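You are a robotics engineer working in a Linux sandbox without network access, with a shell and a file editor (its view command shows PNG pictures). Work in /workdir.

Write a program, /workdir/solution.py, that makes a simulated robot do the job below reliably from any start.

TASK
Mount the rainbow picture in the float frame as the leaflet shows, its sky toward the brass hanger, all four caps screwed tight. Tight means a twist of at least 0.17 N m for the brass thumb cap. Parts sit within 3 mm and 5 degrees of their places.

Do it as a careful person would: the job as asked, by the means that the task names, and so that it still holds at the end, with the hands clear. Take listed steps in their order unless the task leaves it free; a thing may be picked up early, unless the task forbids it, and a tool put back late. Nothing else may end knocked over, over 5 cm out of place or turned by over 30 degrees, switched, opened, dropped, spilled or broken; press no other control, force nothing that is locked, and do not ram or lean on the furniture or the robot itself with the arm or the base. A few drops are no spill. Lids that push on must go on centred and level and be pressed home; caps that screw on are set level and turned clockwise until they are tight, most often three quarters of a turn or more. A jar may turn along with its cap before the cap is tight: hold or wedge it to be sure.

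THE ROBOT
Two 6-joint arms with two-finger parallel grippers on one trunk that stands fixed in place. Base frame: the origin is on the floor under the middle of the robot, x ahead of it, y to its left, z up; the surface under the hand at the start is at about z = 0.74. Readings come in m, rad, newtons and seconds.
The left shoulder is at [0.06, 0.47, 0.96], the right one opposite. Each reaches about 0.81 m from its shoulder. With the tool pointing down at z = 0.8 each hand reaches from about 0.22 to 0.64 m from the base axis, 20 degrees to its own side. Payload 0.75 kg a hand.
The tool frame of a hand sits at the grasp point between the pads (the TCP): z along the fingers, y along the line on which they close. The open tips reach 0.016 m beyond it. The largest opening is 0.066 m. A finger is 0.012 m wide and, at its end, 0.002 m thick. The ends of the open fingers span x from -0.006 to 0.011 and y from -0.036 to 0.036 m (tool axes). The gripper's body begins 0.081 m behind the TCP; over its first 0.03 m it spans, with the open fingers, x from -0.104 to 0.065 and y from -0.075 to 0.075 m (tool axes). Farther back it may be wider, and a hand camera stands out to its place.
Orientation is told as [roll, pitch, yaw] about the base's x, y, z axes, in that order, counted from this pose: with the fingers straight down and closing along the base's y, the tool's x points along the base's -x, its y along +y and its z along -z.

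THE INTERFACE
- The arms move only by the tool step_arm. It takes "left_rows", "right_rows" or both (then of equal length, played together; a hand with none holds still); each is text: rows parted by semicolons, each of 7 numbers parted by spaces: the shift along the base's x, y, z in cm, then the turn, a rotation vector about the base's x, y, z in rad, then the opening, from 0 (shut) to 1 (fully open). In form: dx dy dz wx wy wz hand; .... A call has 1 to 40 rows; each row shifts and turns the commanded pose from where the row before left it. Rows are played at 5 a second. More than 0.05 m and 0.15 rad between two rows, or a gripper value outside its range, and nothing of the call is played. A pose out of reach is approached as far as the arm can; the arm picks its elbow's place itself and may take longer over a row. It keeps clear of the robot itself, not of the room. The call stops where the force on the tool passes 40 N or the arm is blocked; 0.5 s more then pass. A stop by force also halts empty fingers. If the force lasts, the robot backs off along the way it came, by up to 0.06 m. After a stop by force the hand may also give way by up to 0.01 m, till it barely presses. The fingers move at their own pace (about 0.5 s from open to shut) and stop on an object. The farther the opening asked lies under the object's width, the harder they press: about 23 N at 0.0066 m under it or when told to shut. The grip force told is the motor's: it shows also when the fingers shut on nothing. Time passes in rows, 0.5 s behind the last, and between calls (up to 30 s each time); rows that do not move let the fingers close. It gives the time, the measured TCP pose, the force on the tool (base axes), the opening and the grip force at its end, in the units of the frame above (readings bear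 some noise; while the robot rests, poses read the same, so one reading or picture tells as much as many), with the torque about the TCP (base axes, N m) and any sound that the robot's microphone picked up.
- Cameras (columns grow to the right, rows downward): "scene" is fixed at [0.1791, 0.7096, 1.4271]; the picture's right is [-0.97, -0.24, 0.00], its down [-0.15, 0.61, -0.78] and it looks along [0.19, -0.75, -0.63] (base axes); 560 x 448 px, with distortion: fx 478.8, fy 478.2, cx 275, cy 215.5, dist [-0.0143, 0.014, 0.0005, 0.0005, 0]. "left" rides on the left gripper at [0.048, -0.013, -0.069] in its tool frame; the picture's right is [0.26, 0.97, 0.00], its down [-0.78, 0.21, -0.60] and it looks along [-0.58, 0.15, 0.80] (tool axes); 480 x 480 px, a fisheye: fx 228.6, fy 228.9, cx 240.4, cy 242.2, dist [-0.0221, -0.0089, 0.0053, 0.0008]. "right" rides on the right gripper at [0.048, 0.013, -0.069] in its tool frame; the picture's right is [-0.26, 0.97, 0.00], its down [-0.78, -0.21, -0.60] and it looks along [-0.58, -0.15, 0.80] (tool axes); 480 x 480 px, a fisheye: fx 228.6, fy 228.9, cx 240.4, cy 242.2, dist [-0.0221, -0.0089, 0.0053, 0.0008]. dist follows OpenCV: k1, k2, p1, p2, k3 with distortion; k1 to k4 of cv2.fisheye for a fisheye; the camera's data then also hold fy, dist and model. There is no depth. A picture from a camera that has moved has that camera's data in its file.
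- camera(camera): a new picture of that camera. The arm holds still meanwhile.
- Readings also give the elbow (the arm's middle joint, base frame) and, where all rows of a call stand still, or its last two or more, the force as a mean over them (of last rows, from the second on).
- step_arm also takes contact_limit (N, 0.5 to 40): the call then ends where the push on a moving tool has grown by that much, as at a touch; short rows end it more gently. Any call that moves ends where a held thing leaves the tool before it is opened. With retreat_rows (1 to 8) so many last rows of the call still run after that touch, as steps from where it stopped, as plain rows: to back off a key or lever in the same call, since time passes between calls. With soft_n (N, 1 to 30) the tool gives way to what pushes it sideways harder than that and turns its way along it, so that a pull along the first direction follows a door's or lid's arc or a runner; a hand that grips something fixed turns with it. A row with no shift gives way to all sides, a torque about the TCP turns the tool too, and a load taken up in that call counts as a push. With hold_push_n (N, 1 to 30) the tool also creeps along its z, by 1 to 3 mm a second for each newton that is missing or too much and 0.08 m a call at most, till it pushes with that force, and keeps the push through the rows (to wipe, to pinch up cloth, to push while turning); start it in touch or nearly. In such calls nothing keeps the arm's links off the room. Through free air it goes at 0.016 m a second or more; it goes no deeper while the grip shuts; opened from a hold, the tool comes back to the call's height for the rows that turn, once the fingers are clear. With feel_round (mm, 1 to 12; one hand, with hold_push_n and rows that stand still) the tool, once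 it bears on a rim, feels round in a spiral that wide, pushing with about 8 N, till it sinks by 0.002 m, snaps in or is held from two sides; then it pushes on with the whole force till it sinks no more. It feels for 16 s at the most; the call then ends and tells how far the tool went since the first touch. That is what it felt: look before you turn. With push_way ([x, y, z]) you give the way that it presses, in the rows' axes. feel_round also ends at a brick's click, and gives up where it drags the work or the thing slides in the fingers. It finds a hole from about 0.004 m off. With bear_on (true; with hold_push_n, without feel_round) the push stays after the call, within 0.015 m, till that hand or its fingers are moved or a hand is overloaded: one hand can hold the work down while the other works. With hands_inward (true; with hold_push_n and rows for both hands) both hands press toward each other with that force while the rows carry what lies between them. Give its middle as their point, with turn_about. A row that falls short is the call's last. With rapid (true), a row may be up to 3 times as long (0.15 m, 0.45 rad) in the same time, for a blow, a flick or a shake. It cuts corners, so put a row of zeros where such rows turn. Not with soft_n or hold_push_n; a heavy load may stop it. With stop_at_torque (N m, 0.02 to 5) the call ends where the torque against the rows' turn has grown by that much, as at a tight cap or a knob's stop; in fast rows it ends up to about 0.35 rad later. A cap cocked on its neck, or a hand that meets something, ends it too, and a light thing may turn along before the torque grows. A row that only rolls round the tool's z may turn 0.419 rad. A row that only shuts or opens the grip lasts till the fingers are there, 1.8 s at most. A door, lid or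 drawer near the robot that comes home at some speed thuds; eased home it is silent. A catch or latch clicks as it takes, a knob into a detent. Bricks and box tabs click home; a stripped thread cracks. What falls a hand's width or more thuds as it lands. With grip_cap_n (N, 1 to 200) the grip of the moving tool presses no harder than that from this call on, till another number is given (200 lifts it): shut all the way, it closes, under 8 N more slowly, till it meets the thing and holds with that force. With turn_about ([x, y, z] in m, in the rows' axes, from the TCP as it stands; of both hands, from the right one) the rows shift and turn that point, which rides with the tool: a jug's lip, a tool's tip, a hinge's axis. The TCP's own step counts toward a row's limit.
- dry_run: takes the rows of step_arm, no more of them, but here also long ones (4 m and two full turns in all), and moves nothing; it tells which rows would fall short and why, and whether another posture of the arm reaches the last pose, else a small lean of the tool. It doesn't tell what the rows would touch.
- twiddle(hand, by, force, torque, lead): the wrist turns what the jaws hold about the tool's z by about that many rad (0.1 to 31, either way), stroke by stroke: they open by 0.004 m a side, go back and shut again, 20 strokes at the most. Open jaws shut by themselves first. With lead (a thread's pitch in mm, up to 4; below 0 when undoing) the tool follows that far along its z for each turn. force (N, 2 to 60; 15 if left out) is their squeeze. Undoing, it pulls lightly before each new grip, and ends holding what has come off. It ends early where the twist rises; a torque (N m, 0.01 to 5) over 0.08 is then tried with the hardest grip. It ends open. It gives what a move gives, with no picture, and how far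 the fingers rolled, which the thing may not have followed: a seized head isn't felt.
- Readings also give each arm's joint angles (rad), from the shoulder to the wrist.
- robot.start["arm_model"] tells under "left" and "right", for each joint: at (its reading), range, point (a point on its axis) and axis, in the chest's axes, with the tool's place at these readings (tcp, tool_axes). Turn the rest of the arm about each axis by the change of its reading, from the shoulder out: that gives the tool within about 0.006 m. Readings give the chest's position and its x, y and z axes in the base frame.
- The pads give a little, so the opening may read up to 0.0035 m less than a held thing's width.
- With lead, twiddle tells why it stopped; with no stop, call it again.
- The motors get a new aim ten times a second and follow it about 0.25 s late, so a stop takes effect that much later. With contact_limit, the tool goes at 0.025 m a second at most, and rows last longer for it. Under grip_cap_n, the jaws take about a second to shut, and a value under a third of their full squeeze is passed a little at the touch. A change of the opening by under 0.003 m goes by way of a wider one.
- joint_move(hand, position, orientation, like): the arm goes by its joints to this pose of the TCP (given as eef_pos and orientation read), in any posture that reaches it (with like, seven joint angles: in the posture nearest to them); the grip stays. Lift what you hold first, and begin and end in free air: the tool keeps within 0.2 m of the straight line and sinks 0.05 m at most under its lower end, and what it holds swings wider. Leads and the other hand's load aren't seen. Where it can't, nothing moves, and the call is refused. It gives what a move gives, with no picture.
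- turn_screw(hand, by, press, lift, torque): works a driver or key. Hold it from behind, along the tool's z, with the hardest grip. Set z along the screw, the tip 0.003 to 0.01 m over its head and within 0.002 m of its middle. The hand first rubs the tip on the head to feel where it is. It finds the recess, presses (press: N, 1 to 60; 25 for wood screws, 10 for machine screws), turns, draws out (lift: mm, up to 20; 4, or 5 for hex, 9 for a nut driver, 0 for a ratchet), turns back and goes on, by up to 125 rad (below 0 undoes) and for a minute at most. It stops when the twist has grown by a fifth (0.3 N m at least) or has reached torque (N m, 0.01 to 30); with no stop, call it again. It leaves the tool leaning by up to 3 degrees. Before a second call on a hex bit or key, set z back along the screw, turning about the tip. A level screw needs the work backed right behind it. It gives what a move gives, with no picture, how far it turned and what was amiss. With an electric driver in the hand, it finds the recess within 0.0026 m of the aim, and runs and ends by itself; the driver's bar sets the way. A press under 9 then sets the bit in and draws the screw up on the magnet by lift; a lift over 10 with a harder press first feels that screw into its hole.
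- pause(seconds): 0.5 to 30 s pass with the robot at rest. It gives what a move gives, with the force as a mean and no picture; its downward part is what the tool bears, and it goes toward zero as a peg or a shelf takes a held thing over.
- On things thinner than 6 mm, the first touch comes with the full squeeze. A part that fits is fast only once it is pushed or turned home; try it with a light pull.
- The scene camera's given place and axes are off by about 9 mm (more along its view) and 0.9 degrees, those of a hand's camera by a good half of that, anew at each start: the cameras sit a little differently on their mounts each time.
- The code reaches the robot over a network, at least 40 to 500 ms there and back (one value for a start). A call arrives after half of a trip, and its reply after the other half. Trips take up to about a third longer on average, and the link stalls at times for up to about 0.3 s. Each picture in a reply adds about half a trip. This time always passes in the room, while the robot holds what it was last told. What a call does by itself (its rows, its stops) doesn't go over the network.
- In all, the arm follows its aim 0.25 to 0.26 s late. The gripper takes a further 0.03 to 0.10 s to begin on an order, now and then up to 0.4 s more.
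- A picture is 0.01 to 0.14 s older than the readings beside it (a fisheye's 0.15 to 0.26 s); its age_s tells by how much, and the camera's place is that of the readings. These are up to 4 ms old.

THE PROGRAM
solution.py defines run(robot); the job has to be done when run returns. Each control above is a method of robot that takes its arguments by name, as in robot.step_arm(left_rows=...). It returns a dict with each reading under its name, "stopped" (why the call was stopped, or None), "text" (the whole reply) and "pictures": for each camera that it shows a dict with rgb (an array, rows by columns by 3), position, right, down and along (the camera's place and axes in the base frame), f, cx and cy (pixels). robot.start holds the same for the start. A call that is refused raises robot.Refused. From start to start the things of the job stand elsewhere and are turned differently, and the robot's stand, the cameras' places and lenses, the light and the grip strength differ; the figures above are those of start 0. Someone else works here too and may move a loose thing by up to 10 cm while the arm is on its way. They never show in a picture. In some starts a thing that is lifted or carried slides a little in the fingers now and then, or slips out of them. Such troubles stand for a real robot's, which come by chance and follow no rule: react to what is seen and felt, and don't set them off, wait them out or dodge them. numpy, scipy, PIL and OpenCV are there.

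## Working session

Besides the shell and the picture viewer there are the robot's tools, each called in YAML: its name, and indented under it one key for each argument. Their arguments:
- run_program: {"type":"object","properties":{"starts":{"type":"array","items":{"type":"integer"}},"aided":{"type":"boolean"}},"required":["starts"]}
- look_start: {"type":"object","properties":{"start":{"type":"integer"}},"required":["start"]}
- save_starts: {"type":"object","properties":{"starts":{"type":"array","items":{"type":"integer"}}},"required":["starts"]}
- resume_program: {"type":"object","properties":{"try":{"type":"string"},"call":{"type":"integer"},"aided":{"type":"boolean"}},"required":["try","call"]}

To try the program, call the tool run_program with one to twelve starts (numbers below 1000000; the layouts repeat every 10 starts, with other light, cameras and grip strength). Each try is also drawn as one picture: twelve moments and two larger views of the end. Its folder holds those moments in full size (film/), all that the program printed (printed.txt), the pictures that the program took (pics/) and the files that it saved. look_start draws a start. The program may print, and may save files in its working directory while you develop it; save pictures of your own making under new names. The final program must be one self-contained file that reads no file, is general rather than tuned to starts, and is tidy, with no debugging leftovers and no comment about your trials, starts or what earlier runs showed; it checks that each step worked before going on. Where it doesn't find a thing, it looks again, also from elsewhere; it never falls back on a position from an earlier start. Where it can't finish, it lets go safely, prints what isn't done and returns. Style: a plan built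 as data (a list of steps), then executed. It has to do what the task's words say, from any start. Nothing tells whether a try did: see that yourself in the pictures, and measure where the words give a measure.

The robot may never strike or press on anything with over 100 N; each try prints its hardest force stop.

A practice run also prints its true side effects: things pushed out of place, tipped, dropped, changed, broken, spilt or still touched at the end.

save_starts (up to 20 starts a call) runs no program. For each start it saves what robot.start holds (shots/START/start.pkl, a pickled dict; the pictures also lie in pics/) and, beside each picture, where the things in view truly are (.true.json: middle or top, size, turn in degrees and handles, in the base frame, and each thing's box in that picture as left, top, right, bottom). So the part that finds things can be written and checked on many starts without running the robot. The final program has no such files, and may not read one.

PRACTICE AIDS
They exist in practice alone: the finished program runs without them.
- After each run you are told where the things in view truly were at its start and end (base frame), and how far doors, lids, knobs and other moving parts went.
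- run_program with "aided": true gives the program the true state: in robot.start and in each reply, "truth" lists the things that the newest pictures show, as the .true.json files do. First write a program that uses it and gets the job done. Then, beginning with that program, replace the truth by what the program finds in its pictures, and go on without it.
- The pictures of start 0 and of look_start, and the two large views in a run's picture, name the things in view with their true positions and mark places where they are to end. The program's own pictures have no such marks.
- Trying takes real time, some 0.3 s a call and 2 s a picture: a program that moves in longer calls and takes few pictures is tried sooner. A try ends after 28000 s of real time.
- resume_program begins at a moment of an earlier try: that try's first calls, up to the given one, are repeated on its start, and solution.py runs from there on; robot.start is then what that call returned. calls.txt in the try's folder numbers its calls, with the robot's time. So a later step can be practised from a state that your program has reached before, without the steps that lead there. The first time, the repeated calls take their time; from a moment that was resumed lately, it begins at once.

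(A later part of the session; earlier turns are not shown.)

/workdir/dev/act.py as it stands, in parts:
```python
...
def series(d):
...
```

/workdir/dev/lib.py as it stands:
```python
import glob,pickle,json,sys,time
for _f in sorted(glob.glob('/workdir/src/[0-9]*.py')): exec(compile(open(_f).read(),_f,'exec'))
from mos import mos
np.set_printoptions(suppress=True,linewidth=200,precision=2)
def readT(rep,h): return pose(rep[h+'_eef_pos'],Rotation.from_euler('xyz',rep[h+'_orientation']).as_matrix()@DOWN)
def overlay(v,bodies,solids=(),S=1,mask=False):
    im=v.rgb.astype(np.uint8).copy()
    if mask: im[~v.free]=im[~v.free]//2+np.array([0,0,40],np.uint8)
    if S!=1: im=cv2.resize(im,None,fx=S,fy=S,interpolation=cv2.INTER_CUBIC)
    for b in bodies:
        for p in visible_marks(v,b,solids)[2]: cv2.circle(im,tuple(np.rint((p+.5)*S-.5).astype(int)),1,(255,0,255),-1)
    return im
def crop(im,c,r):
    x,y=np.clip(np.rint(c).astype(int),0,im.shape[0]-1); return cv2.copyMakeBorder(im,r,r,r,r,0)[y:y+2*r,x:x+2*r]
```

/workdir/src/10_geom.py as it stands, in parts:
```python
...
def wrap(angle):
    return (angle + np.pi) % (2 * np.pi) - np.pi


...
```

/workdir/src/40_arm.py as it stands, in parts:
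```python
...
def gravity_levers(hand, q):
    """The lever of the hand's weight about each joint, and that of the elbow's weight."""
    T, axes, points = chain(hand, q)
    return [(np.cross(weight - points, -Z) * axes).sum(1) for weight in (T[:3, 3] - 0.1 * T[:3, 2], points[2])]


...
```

```bash
cd /workdir && ls runs | tail; grep -n -B30 -A30 "would not go" runs/010_start42/out.txt | cut -c1-200; grep -n '!!' runs/010_start4*/out.txt | cut -c1-300; cat dev/act.py
```

```text
009_start34
009_start35
009_start36
009_start37
009_start38
009_start9
010_start40
010_start42
010_start44
010_start47
128-283   load steer 0.69 0.66 [-0.0 0.0 -0.1 0.8] at [59.6 85.3 69.8] T(61 85 71 y-23 t6) sup 0.79 F [0.5 -1.6 -5.4]
129-285   load slip_on 0.65 0.65 [-0.0 -0.0 0.0 3.1] at [60.8 88.5 65.8] T(61 88 66 y-23 t5) sup 0.78 F [-6.8 -12.5 4.4]
130-288   load steer 0.70 0.70 [0.0 -0.0 -0.2 1.3] at [59.7 85.5 69.1] T(60 85 69 y-22 t6) sup 0.79 F [3.1 6.2 -2.1]
131-290   load slip_on 0.70 0.69 [0.1 -0.0 -0.2 0.4] at [60.5 86.2 64.9] T(61 86 64 y-23 t5) sup 0.79 F [-3.7 -4.8 4.6]
132-293   load steer 0.69 0.70 [0.1 0.0 -0.1 1.7] at [60.5 84.8 70.3] T(61 84 70 y-23 t5) sup 0.79 F [8.0 15.5 -6.2]
133-295   load steer 0.69 0.70 [0.1 0.1 -0.2 -0.3] at [60.4 83.9 70.8] T(61 83 70 y-22 t6) sup 0.79 F [4.7 11.1 -5.4]
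134-297   load slip_on 0.70 0.70 [0.0 0.0 -0.0 2.0] at [62.6 84.8 66.4] T(63 84 66 y-23 t5) sup 0.79 F [-6.1 -13.2 4.5]
135-300   load steer 0.72 0.70 [-0.0 0.0 -0.0 2.8] at [60.8 84.5 72.8] T(62 85 74 y-23 t6) sup 0.79 F [-5.7 -13.8 1.2]
136-302   load steer 0.69 0.69 [0.0 0.0 -0.1 2.0] at [61.8 86.6 74.7] T(62 86 74 y-23 t5) sup 0.78 F [-7.1 -15.6 2.3]
137-304   load steer 0.70 0.70 [0.0 0.0 -0.1 0.4] at [61.5 86.9 71.8] T(62 86 71 y-23 t5) sup 0.78 F [-2.8 -8.0 2.6]
138-306   load steer 0.69 0.69 [0.0 0.0 -0.1 1.7] at [60.1 84.0 66.5] T(61 83 66 y-23 t6) sup 0.79 F [-2.6 -7.7 2.5]
139-308   load steer 0.63 0.65 [0.0 -0.0 -0.1 2.4] at [60.8 86.9 67.3] T(61 86 67 y-23 t6) sup 0.77 F [4.5 9.1 -4.8]
140-310   load slip_on 0.63 0.63 [0.0 -0.0 -0.1 0.3] at [61.2 88.0 65.4] T(62 87 65 y-23 t5) sup 0.78 F [-7.8 -12.7 7.4]
141-313   load steer 0.64 0.62 [-0.1 0.1 -0.0 -1.8] at [60.3 85.3 68.7] T(61 85 69 y-23 t6) sup 0.80 F [9.3 17.9 -6.9]
142-315   load steer 0.65 0.64 [-0.0 0.0 -0.1 -1.4] at [59.9 84.8 69.8] T(60 84 70 y-23 t6) sup 0.79 F [9.0 16.7 -5.8]
143-317   load steer 0.65 0.65 [-0.1 0.0 -0.1 -1.6] at [59.0 84.7 69.5] T(59 84 69 y-23 t5) sup 0.80 F [7.5 16.4 -5.1]
144-319   load slip_on 0.66 0.66 [-0.1 0.1 -0.1 -1.6] at [58.9 85.3 65.2] T(59 85 65 y-23 t5) sup 0.78 F [-5.8 -13.3 2.7]
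145-322   load steer 0.63 0.63 [0.0 0.0 -0.2 -1.5] at [58.3 85.6 72.8] T(59 85 73 y-23 t6) sup 0.79 F [-4.1 -8.5 0.4]
146-324   load steer 0.68 0.70 [-0.0 0.1 -0.2 -3.1] at [61.3 85.8 74.5] T(62 85 74 y-23 t5) sup 0.78 F [-5.7 -10.8 2.3]
147-326   load steer 0.71 0.71 [-0.1 0.1 -0.1 -1.4] at [63.7 83.1 70.4] T(64 83 70 y-23 t6) sup 0.76 F [-8.0 -12.6 2.1]
148-328   load steer 0.64 0.64 [-0.0 0.0 -0.1 0.9] at [61.8 83.7 66.9] T(61 83 66 y-23 t6) sup 0.77 F [7.9 16.0 -5.2]
149-330   load steer 0.67 0.67 [-0.0 0.0 -0.1 -1.1] at [60.3 83.7 66.6] T(61 83 66 y-23 t6) sup 0.77 F [4.2 7.8 -5.4]
150-332   load slip_on 0.62 0.62 [-0.0 0.1 -0.1 -1.6] at [61.1 86.4 64.6] T(61 86 64 y-23 t5) sup 0.79 F [-7.3 -14.2 3.9]
151-335   load steer 0.64 0.63 [-0.0 0.0 -0.1 -1.4] at [59.9 84.8 68.8] T(60 84 69 y-23 t6) sup 0.79 F [-4.8 -10.3 1.4]
152-337   load steer 0.68 0.68 [-0.1 0.1 -0.1 -1.4] at [61.8 88.4 74.3] T(62 88 74 y-23 t5) sup 0.77 F [-6.0 -14.4 1.5]
153-339   load steer 0.69 0.68 [-0.1 0.0 0.0 0.2] at [60.5 87.7 71.8] T(61 87 71 y-23 t5) sup 0.78 F [2.4 3.4 2.3]
154-341   load steer 0.65 0.66 [0.1 0.1 -0.2 -1.1] at [58.2 85.2 66.2] T(58 84 66 y-22 t6) sup 0.79 F [-1.5 -4.8 -0.2]
155-343   load steer 0.68 0.68 [-0.1 0.0 -0.0 -0.6] at [58.6 85.0 68.7] T(59 85 69 y-23 t6) sup 0.79 F [-5.1 -9.8 1.3]
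156-345   load slip_on 0.65 0.62 [-0.0 -0.0 -0.1 0.2] at [60.9 87.4 64.9] T(61 87 65 y-23 t5) sup 0.78 F [-7.7 -15.5 4.6]
157-346  slip_on False
158:346  TROUBLE the cap would not go on its stud
159-347  !! step_arm None {'right hand out of reach, approached as far as the arm can': 'row 33 (row 33: joint 2 at its end (1 is at the shoulder); short by 0.008 m and 0.0 rad)'}
160-347  TROUBLE the right arm was held up on its way
161-348  pick cap(23 -435 8)0.74 right cost 1.17 lean -23
162-350  weak view right 0.16 [[3, 18], [0, 0]]
163-350   refit pick 0.67 [25.4 -434.0 7.5] T(24 -434 8 y33 t0) sup 0.16
164-352  weak view right 0.22 [[3, 12], [0, 0]]
165-352   refit pick 0.77 [24.9 -433.7 7.5] T(24 -434 8 y33 t0) sup 0.22
166-354   refit pick 0.76 [24.6 -433.8 7.5] T(24 -434 8 y33 t0) sup 0.31
167-356   refit pick 0.70 [24.5 -433.9 7.5] T(24 -434 8 y33 t0) sup 0.33
168-358   refit pick 0.68 [24.6 -434.0 7.5] T(24 -434 8 y33 t0) sup 0.32
169-359   caught 22.70 [0.0 0.0 -0.1]
170-361   load bring 0.80 0.79 [0.1 0.2 -0.4 -1.1] at [59.0 85.8 87.7] T(59 86 86 y151 t0) sup 0.73 F [0.2 -0.7 2.8]
171-363   load steer 0.79 0.82 [0.1 0.1 -0.4 -0.1] at [59.5 84.8 69.9] T(59 85 69 y151 t0) sup 0.76 F [-2.3 -2.0 3.0]
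172-365   load steer 0.80 0.81 [0.1 0.2 -0.4 0.2] at [60.5 83.0 67.0] T(60 83 66 y150 t1) sup 0.78 F [-9.9 -13.2 1.8]
173-367   load steer 0.79 0.82 [0.1 0.1 -0.4 0.6] at [61.6 83.4 67.6] T(62 85 67 y150 t0) sup 0.79 F [5.1 8.0 -3.5]
174-369   load steer 0.82 0.83 [0.1 0.1 -0.4 -0.4] at [61.2 87.7 71.2] T(61 88 71 y151 t0) sup 0.77 F [-1.3 -3.9 -4.1]
175-371   load steer 0.82 0.80 [0.1 0.1 -0.3 -1.5] at [60.6 88.0 71.5] T(60 88 71 y151 t0) sup 0.77 F [6.0 8.8 -3.5]
176-373   load slip_on 0.80 0.80 [0.1 0.2 -0.4 -3.2] at [60.9 86.2 65.4] T(61 86 65 y150 t0) sup 0.77 F [1.1 3.9 5.1]
177-376   load steer 0.80 0.80 [0.1 0.1 -0.4 -2.8] at [61.6 85.8 70.2] T(61 86 70 y150 t0) sup 0.78 F [8.9 13.8 -3.4]
178-378   load steer 0.81 0.80 [0.1 0.1 -0.4 -0.6] at [60.7 86.0 70.0] T(60 86 69 y150 t0) sup 0.77 F [10.8 16.0 -4.6]
179-380   load slip_on 0.83 0.82 [0.1 0.1 -0.4 -1.3] at [61.3 85.2 64.7] T(61 85 64 y150 t0) sup 0.78 F [-2.1 -2.2 4.1]
180-383   load steer 0.82 0.81 [0.1 0.1 -0.4 -1.4] at [60.7 83.3 69.4] T(60 83 68 y150 t0) sup 0.77 F [11.4 17.3 -4.0]
181-385   load slip_on 0.79 0.80 [0.1 0.1 -0.4 -1.7] at [61.7 84.4 65.0] T(61 84 65 y150 t0) sup 0.79 F [0.3 0.7 5.5]
182-388   load steer 0.79 0.81 [0.1 0.2 -0.4 -1.2] at [62.9 85.0 74.1] T(62 85 73 y151 t0) sup 0.78 F [-10.1 -14.6 -0.7]
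183-390   load steer 0.81 0.80 [0.1 0.2 -0.4 -0.4] at [61.6 86.5 71.8] T(61 87 71 y150 t0) sup 0.78 F [-6.5 -10.0 1.4]
184-392   load slip_on 0.77 0.81 [0.1 0.2 -0.6 -6.2] at [62.2 86.8 65.4] T(62 87 65 y150 t3) sup 0.78 F [1.2 0.6 7.1]
185-395   load steer 0.77 0.81 [0.2 0.2 -0.7 -3.2] at [58.6 84.9 66.9] T(58 85 66 y150 t4) sup 0.75 F [11.7 15.7 -3.7]
186-397   load slip_on 0.75 0.77 [0.2 0.1 -0.6 -1.7] at [60.7 85.1 62.0] T(60 85 61 y149 t2) sup 0.76 F [1.2 0.1 3.1]
187-397  slip_on True
188-400   refit release 0.76 [60.5 85.0 60.4] T(60 85 60 y149 t0) sup 0.75
runs/010_start42/out.txt:159:347  !! step_arm None {'right hand out of reach, approached as far as the arm can': 'row 33 (row 33: joint 2 at its end (1 is at the shoulder); short by 0.008 m and 0.0 rad)'}
from lib import *
def series(d):
    P=pickle.load(open(d+'/log.pkl','rb')); out={h:[] for h in HANDS}
    for h in HANDS:
        first=[r for n,k,r in P['log'] if n=='step_arm'][0]; C=None; steps=[]
        for i,(n,k,r) in enumerate(P['log']):
            if n=='step_arm' and h+'_rows' in k: a=Arm(h); a.read(r); steps.append((i,np.array([x.split() for x in k[h+'_rows'].split(';')],float),a.reading,r))
        tot=np.zeros(3); est=[]
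        for i,rows,q,r in steps[:60]:
            tot=tot+rows[:,:3].sum(0)/100; a=Arm(h); a.aim=q; est.append(a.command()[:3,3]-tot)
        C=pose(np.median(est,0),DOWN); qc=backward(h,C); qp=None
        for i,rows,q,r in steps:
            Q=[qc]
            for v in rows: C=nudged(C,np.r_[v[:3]/100,v[3:6]]); qc=backward(h,C,qc); Q.append(qc)
            if qc is None or r['stopped']: break
            sag=lambda q:(lambda a,b:a*(0,.027,.035,.07,.07,0)+b*(0,.038,0,0,0,0))(*gravity_levers(h,q))
            out[h].append(dict(i=i,Q=np.array(Q)+sag(q),q=q,qp=qp,h=h,rows=rows,r=r,d=d)); qp=q
    return out['left'][1:]+out['right'][1:]
if __name__=='__main__':
    S=series('../runs/010_start44')
    for s in S:
        if s['h']=='left' and 205<s['i']<245: print(s['i'],len(s['rows']),'dcmd',np.round((s['Q'][-1]-s['Q'][0])*1e3),'dq',np.round((s['q']-s['qp'])*1e3,1),'cmd-q',np.round((s['Q'][-1]-s['q'])*1e3))
```

```bash
cd /workdir/dev && cat > act2.py <<'EOF'
from act import *
import glob
S=[s for d in sorted(glob.glob('../runs/010_*')) for s in series(d)]
print(len(S))
for j in range(6):
    A=[];b=[];keys=sorted({(s['d'],s['h']) for s in S})
    for s in S:
        Q=s['Q'][:,j]; d=np.diff(Q)
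        if abs(s['q'][j]-s['qp'][j])<.004 or abs(s['q'][4])<.5 and j in(3,5): continue
        # last significant direction
        back=Q[-1]-Q[::-1]; k=np.argmax(np.abs(back)>.004)
        dr=np.sign(back[k])
        if dr!=np.sign(s['q'][j]-s['qp'][j]) or (np.sign(d[np.abs(d)>.001])!=dr).any(): continue
        hl,el=gravity_levers(s['h'],s['q']); sag=(hl*(0,.027,.035,.07,.07,0)+el*(0,.038,0,0,0,0))[j]
        r=wrap(Q[-1]-s['q'][j])
        A.append([dr*1e-3,dr*abs(sag),sag]+[1e-3*(k_==(s['d'],s['h'])) for k_ in keys]); b.append(r)
    A=np.array(A);b=np.array(b); w=np.ones(len(b))
    for it in range(8):
        x=np.linalg.lstsq(A*w[:,None],b*w,rcond=None)[0]; e=b-A@x; sd=1.48*np.median(np.abs(e)); w=1/np.sqrt(1+(e/(2*sd))**2)
    print(j,len(b),'db0 %.1f db/sag %.3f sagerr %.2f'%tuple(x[:3]),'sd %.1f'%(sd*1e3),'sag range',np.round(np.percentile(A[:,2],[5,95])*1e3,1),np.round(x[3:],0))
    for k in range(len(keys)):
        m=A[:,3+k]>0
        if m.sum()>8: print('   ',keys[k][0][-2:],keys[k][1][0],'%.1f'%(np.median((e*np.sign(A[:,0]))[m])*1e3),end='')
    print()
EOF
OMP_NUM_THREADS=1 python3 act2.py; sed -n 105,128p ../runs/010_start42/out.txt | cut -c1-170
```

```text
1446
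0 534 db0 4.7 db/sag -0.000 sagerr -0.00 sd 2.5 sag range [0. 0.] [-2.  1. -1.  5.  2.  3.  0.  1.]
    40 l -0.4    40 r -0.2    42 l -0.8    42 r 0.6    44 l -0.7    44 r 0.6    47 l 1.5    47 r 0.3
1 747 db0 -3.9 db/sag 0.712 sagerr 0.70 sd 7.6 sag range [ 8.8 27.7] [-11. -18.  -6.  -5. -15. -11. -22. -16.]
    40 l -0.4    40 r 0.8    42 l -3.1    42 r 3.3    44 l -0.1    44 r 1.3    47 l -1.0    47 r 0.5
2 702 db0 5.4 db/sag 0.179 sagerr -2.10 sd 9.4 sag range [ 7.  11.8] [ 1. 18.  3.  1.  9. 19. 15. 11.]
    40 l 2.9    40 r -1.0    42 l -0.3    42 r 2.3    44 l -1.0    44 r -0.2    47 l -0.5    47 r 0.4
3 664 db0 1.1 db/sag 0.928 sagerr 1.61 sd 4.2 sag range [-3.2  2.5] [-0.  1. -1. -0.  1.  0. -1. -0.]
    40 l 0.3    40 r -0.2    42 l -0.2    42 r 0.3    44 l -0.6    44 r 0.8    47 l 0.5    47 r -0.4
4 778 db0 0.7 db/sag 0.579 sagerr 1.46 sd 6.9 sag range [-4.9  3.3] [15.  5. 10.  3.  9. -2.  8.  9.]
    40 l -0.2    40 r -0.0    42 l -0.2    42 r -0.3    44 l 3.7    44 r -0.6    47 l -1.3    47 r 0.8
5 881 db0 5.0 db/sag 0.000 sagerr -0.00 sd 7.5 sag range [0. 0.] [4. 8. 4. 0. 4. 9. 5. 8.]
    40 l 0.3    40 r -0.2    42 l -0.7    42 r -1.7    44 l -3.1    44 r 1.4    47 l -0.1    47 r 0.3
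241   lifted 3.70 T(-71 -241 106 y-89 t13)
243   plate watch_plate 0.56 [-0.6 -25.6 94.8] [-12.8 -0.8 1.0] T(0 -25 96 y-89 t13) T(-0 0 34 y-90 t0)
245   plate watch_plate 0.68 [0.9 1.1 84.9] [-12.3 0.2 -0.3] T(1 2 85 y-90 t13) T(-0 0 34 y-90 t0)
247   plate watch_plate 0.69 [2.4 2.4 83.1] [-12.1 -0.0 -0.6] T(2 3 84 y-90 t12) T(-0 0 34 y-90 t0)
249   plate watch_plate 0.69 [-1.6 2.3 82.1] [-12.1 0.0 0.1] T(-3 2 82 y-90 t12) T(-0 0 34 y-90 t0)
251   plate watch_plate 0.70 [-0.8 1.4 81.7] [-12.1 0.4 -0.3] T(-1 2 82 y-90 t12) T(-0 0 34 y-90 t0)
253   plate watch_plate 0.70 [-0.1 1.0 81.6] [-12.0 0.0 -0.4] T(0 2 82 y-90 t12) T(-0 0 34 y-90 t0)
255   plate watch_plate 0.72 [1.5 2.6 75.7] [-13.4 0.1 -0.2] T(1 3 76 y-90 t13) T(-0 0 34 y-90 t0)
255  hook_on True
258   plate let_down 0.75 [0.9 -2.2 49.7] [0.4 -0.3 -0.1] T(1 -1 50 y-90 t0) T(-0 0 34 y-90 t0)
258  let_down True
263   plate mount_plate 0.79 [1.2 -1.4 46.2] [0.0 0.0 -0.1] T(1 -1 47 y-90 t0) T(-0 0 34 y-90 t0)
263  == put on the top left cap t=438 [0.2 -0.2] -0.01 T(-0 0 34 y-90 t0)
263  pick capL-98(122 -415 12)0.61 right cost 4.10 lean -51
266   refit pick 0.55 [121.7 -416.7 11.9] T(122 -415 12 y-178 t85) sup 0.72
268   refit pick 0.55 [121.6 -416.8 11.9] T(122 -415 12 y-178 t85) sup 0.59
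270   refit pick 0.52 [122.3 -417.1 11.9] T(122 -415 12 y-178 t85) sup 0.67
272   refit pick 0.58 [122.4 -416.9 11.9] T(122 -415 12 y-178 t85) sup 0.62
273   caught 22.70 [-0.6 0.0 0.5]
275   load bring 0.65 0.73 [-0.6 0.2 -0.9 9.7] at [54.4 88.2 85.9] T(55 88 85 y-23 t7) sup 0.73 F [-2.6 -4.0 2.8]
277   load steer 0.60 0.73 [0.0 0.0 0.0 0.0] at [64.1 84.0 70.2] T(65 84 70 y-23 t7) sup 0.81 F [-7.3 -13.7 3.3]
279   load steer 0.68 0.69 [0.0 0.0 -0.2 -0.5] at [60.9 83.9 66.7] T(62 84 66 y-22 t6) sup 0.77 F [0.0 -0.6 -6.6]
281   load steer 0.68 0.69 [0.1 -0.0 -0.3 -0.8] at [60.8 83.4 68.1] T(61 84 68 y-23 t6) sup 0.77 F [0.1 -0.3 -6.0]
283   load steer 0.69 0.66 [-0.0 0.0 -0.1 0.8] at [59.6 85.3 69.8] T(61 85 71 y-23 t6) sup 0.79 F [0.5 -1.6 -5.4]
```

```bash
cd /workdir/dev && cat > act3.py <<'EOF'
from act import *
import glob
S=[s for d in sorted(glob.glob('../runs/010_*')) for s in series(d)]
def dirn(s,j):
    Q=s['Q'][:,j]; d=np.diff(Q)
    if abs(s['q'][j]-s['qp'][j])<.003: return 0
    back=Q[-1]-Q[::-1]; k=np.argmax(np.abs(back)>.004); dr=np.sign(back[k])
    if dr!=np.sign(s['q'][j]-s['qp'][j]) or (np.sign(d[np.abs(d)>.001])!=dr).any(): return 0
    return dr
for j in range(6):
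    A=[];b=[];K=[]
    for s,t in zip(S,S[1:]):
        if (s['h'],s['d'])!=(t['h'],t['d']) or np.abs(s['q']-t['q']).max()>.2: continue
        a,c=dirn(s,j),dirn(t,j)
        if not a or not c: continue
        hl,el=gravity_levers(s['h'],s['q']); sag=(hl*(0,.027,.035,.07,.07,0)+el*(0,.038,0,0,0,0))[j]
        b.append(wrap((t['Q'][-1,j]-t['q'][j])-(s['Q'][-1,j]-s['q'][j]))); A.append([(c-a)*1e-3,(c-a)*abs(sag)]); K.append((s['d'][-2:]+s['h'][0],abs(sag),s['q'][2]))
    A=np.array(A);b=np.array(b); w=np.ones(len(b))
    for it in range(8):
        x=np.linalg.lstsq(A*w[:,None],b*w,rcond=None)[0]; e=b-A@x; sd=1.48*np.median(np.abs(e)); w=1/np.sqrt(1+(e/(2*sd))**2)
    m=A[:,0]!=0
    print(j,len(b),m.sum(),'db0 %.1f db/sag %.3f'%tuple(x),'sd %.1f same-dir sd %.1f'%(sd*1e3,1.48e3*np.median(np.abs(e[~m]))))
    db=b[m]/A[m,0]; sg=np.array([k[1] for k in K])[m]*1e3; o=np.argsort(sg)
    print('   by sag',[(round(sg[p].mean(),1),round(np.median(db[p]),1)) for p in np.array_split(o,6)])
    kk=np.array([k[0] for k in K])[m]; print('   by run',[(k,round(np.median((e[m]/A[m,0])[kk==k]),1)) for k in sorted(set(kk))])
EOF
OMP_NUM_THREADS=1 python3 act3.py | sed 's/np.float64//g;s/np.str_//g;s/[()]//g'
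```

```text
0 73 58 db0 3.9 db/sag 0.000 sd 2.4 same-dir sd 1.1
   by sag [0.0, 3.5, 0.0, 3.6, 0.0, 3.4, 0.0, 3.7, 0.0, 4.8, 0.0, 5.4]
   by run ['40l', -0.4, '40r', -0.3, '42l', -0.1, '42r', -0.2, '44l', -0.4, '44r', 2.2, '47l', 1.5, '47r', 1.7]
1 206 44 db0 3.4 db/sag 0.480 sd 3.4 same-dir sd 3.4
   by sag [19.1, 12.5, 22.8, 13.4, 25.3, 15.5, 26.7, 15.7, 27.3, 15.7, 28.0, 17.4]
   by run ['40l', 0.1, '40r', 0.1, '42l', -5.4, '42r', -0.5, '44l', 0.4, '44r', -0.7, '47l', -1.1, '47r', 0.9]
2 174 88 db0 8.4 db/sag -0.189 sd 4.5 same-dir sd 4.4
   by sag [6.9, 5.9, 9.2, 7.3, 10.3, 7.5, 10.8, 9.4, 11.6, 5.5, 12.1, 5.2]
   by run ['40l', 0.1, '40r', 0.6, '42l', 0.0, '42r', -0.5, '44l', -1.1, '44r', -0.2, '47l', 0.1, '47r', -0.1]
3 175 86 db0 0.2 db/sag 0.467 sd 4.6 same-dir sd 4.6
   by sag [0.0, 0.5, 0.4, 0.6, 1.0, -0.7, 2.2, 2.4, 2.8, 4.2, 4.0, 1.2]
   by run ['40l', 0.9, '40r', 0.6, '42l', -1.2, '42r', -1.4, '44l', 2.7, '47l', 0.7, '47r', -0.3]
4 269 126 db0 1.4 db/sag -0.140 sd 4.3 same-dir sd 4.1
   by sag [0.1, 1.0, 0.2, 1.8, 0.8, 0.9, 2.1, 1.9, 2.9, 1.8, 4.9, -0.2]
   by run ['40l', 0.5, '40r', 0.6, '42l', -0.4, '42r', 0.0, '44l', 1.1, '44r', 1.0, '47l', -1.0, '47r', 0.1]
5 227 129 db0 3.7 db/sag 0.000 sd 5.9 same-dir sd 6.2
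   by sag [0.0, 3.7, 0.0, 3.9, 0.0, 3.1, 0.0, 3.7, 0.0, 4.0, 0.0, 3.6]
   by run ['40l', -0.1, '40r', -0.1, '42l', 1.0, '42r', -1.1, '44l', 0.1, '44r', -2.0, '47l', 0.5, '47r', 0.7]
```

```bash
cd /workdir && ls runs/010_start40 runs/010_start40/film | head -40; grep -c ' shut' runs/010_start4*/out.txt; grep -n "== screw" -A8 runs/010_start40/out.txt | cut -c1-190 | head -42; grep -n "LOST\|hook_on\|let_down [TF]" runs/010_start4*/out.txt | cut -c1-160
```

```text
runs/010_start40:
calls.txt
film
film.png
log.pkl
out.txt
pics
printed.txt
solution.py

runs/010_start40/film:
00_0s.png
01_37s.png
02_87s.png
03_140s.png
04_221s.png
05_324s.png
06_405s.png
07_569s.png
08_800s.png
09_991s.png
10_1166s.png
11_1344s.png
runs/010_start40/out.txt:25
runs/010_start42/out.txt:27
runs/010_start44/out.txt:0
runs/010_start47/out.txt:26
134:285  == screw t=577 [0.3 1.3] 0.25 T(-0 0 34 y-90 t0)
135-291   approach left [0.3 1.2 -0.3 3.4 -3.3 3.0]
136-292   refit screw_test 0.65 [60.5 85.8 60.4] T(60 85 60 y-157 t0) sup 0.71
137-292   at 0.20 2.80 [0.2 1.3 -0.4 3.3 -3.4 3.1] cap-stud [0.2 -0.3] back [0.6 0.8] 0.24
138-293   shut 23.10 33.20 [10.0 18.0 4.0]
139-294    turn 2.80 2.81 tot 2.81 F [-15.6 14.7 1.9] M [8.0 11.0 16.0] w 23.10 T(59 86 60 y43 t0) T(-0 1 34 y-90 t0)
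140-297   refit screw_test 0.62 [60.0 86.4 60.0] T(59 86 60 y43 t0) sup 0.55
141-297   at 0.20 2.80 [0.1 -2.0 -0.7 2.9 6.7 -6.6] cap-stud [0.1 -0.2] back [0.6 1.1] 0.43
142-299   refit screw_test 0.62 [60.3 86.5 60.0] T(59 86 60 y43 t0) sup 0.63
--
204:390  == screw t=792 [-2.5 1.6] 0.95 T(-4 2 34 y-89 t0)
205-396   approach right [-0.4 0.5 0.3 4.2 -1.5 -2.0]
206-397   refit screw_test 0.69 [58.9 -82.9 60.4] T(58 -82 60 y131 t0) sup 0.81
207-397   at 0.00 5.40 [-0.5 0.5 0.1 4.1 -1.1 -1.9] cap-stud [1.0 -0.2] back [-3.5 1.3] 0.96
208-398   shut 23.20 9.50 [-7.0 19.0 2.0]
209-399    turn 2.80 2.78 tot 2.78 F [7.1 6.6 1.4] M [-8.0 11.0 10.0] w 23.20 T(57 -83 60 y-28 t0) T(-4 2 34 y-89 t0)
210-400    turn 2.60 2.58 tot 5.36 F [-9.1 -7.8 -4.2] M [6.0 -20.0 13.0] w 23.20 T(56 -84 60 y-177 t0) T(-5 1 34 y-90 t0)
211-404   refit screw_test 0.71 [56.6 -84.8 59.5] T(56 -84 60 y-177 t0) sup 0.81
212-404   at 0.00 5.40 [1.8 -0.2 0.6 -7.9 4.3 4.1] cap-stud [1.0 -0.2] back [-4.8 0.0] 0.32
--
263:482  == screw t=993 [-8.0 -1.9] -1.45 T(-7 -2 34 y-91 t0)
264-489   approach left [0.3 -1.2 0.6 -1.9 -0.6 2.1]
265-490   refit screw_test 0.60 [-65.3 85.0 60.4] T(-65 85 60 y121 t0) sup 0.75
266-490   at 0.00 5.40 [0.3 -1.2 0.5 -1.9 0.4 2.4] cap-stud [0.2 -0.4] back [-7.6 -1.0] -1.40
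267-491   shut 22.00 12.80 [15.0 12.0 3.0]
268-492    turn 2.80 2.83 tot 2.83 F [3.9 -6.9 2.8] M [5.0 31.0 21.0] w 22.00 T(-66 85 60 y-40 t0) T(-8 -1 34 y-91 t0)
269-493    turn 2.60 2.60 tot 5.43 F [2.0 -4.7 -6.1] M [-21.0 1.0 16.0] w 21.90 T(-66 86 60 y171 t0) T(-8 -1 34 y-91 t0)
270-497   refit screw_test 0.59 [-65.6 85.9 59.5] T(-66 86 60 y171 t0) sup 0.77
271-497   at 0.00 5.40 [0.5 0.5 -0.1 -1.2 -0.5 5.4] cap-stud [0.2 -0.4] back [-7.9 -0.1] -1.36
--
315:554  == screw t=1186 [-13.4 2.1] -0.25 T(-13 2 34 y-90 t0)
316-560   approach right [-0.0 -0.3 0.0 -1.6 -1.4 1.7]
317-561   refit screw_test 0.65 [-74.4 -82.6 60.4] T(-73 -82 60 y41 t0) sup 0.70
318-561   at 0.00 5.40 [-0.2 -0.3 -0.1 -2.3 -1.7 2.7] cap-stud [0.6 0.2] back [-14.8 2.0] -0.16
319-562   shut 22.60 32.90 [-16.0 11.0 1.0]
320-563    turn 2.80 2.81 tot 2.81 F [-2.8 -2.2 0.2] M [1.0 -15.0 6.0] w 22.60 T(-74 -83 60 y-120 t0) T(-13 2 34 y-90 t0)
321-564    turn 2.60 2.60 tot 5.41 F [6.9 8.5 -4.2] M [-20.0 4.0 17.0] w 22.60 T(-74 -83 60 y91 t0) T(-13 2 34 y-90 t0)
322-568   refit screw_test 0.65 [-74.8 -83.1 59.5] T(-74 -83 60 y91 t0) sup 0.70
323-568   at 0.00 5.40 [-1.7 0.1 0.0 1.9 5.5 1.3] cap-stud [0.7 0.2] back [-15.3 1.5] -0.11
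runs/010_start40/out.txt:42:113  hook_on True
runs/010_start40/out.txt:44:116  let_down True
runs/010_start40/out.txt:49:124  LOST spacer(96 293 18)0.82 was no longer in its place 31.70 T(75 368 18 y-172 t0)
runs/010_start40/out.txt:117:253  hook_on True
runs/010_start40/out.txt:119:256  let_down True
runs/010_start42/out.txt:29:90  hook_on True
runs/010_start42/out.txt:31:93  let_down True
runs/010_start42/out.txt:113:255  hook_on True
runs/010_start42/out.txt:115:258  let_down True
runs/010_start44/out.txt:32:189  hook_on True
runs/010_start44/out.txt:34:192  let_down True
runs/010_start47/out.txt:23:73  hook_on False
runs/010_start47/out.txt:30:86  hook_on True
runs/010_start47/out.txt:32:89  let_down True
runs/010_start47/out.txt:119:252  hook_on True
runs/010_start47/out.txt:121:255  let_down True
```

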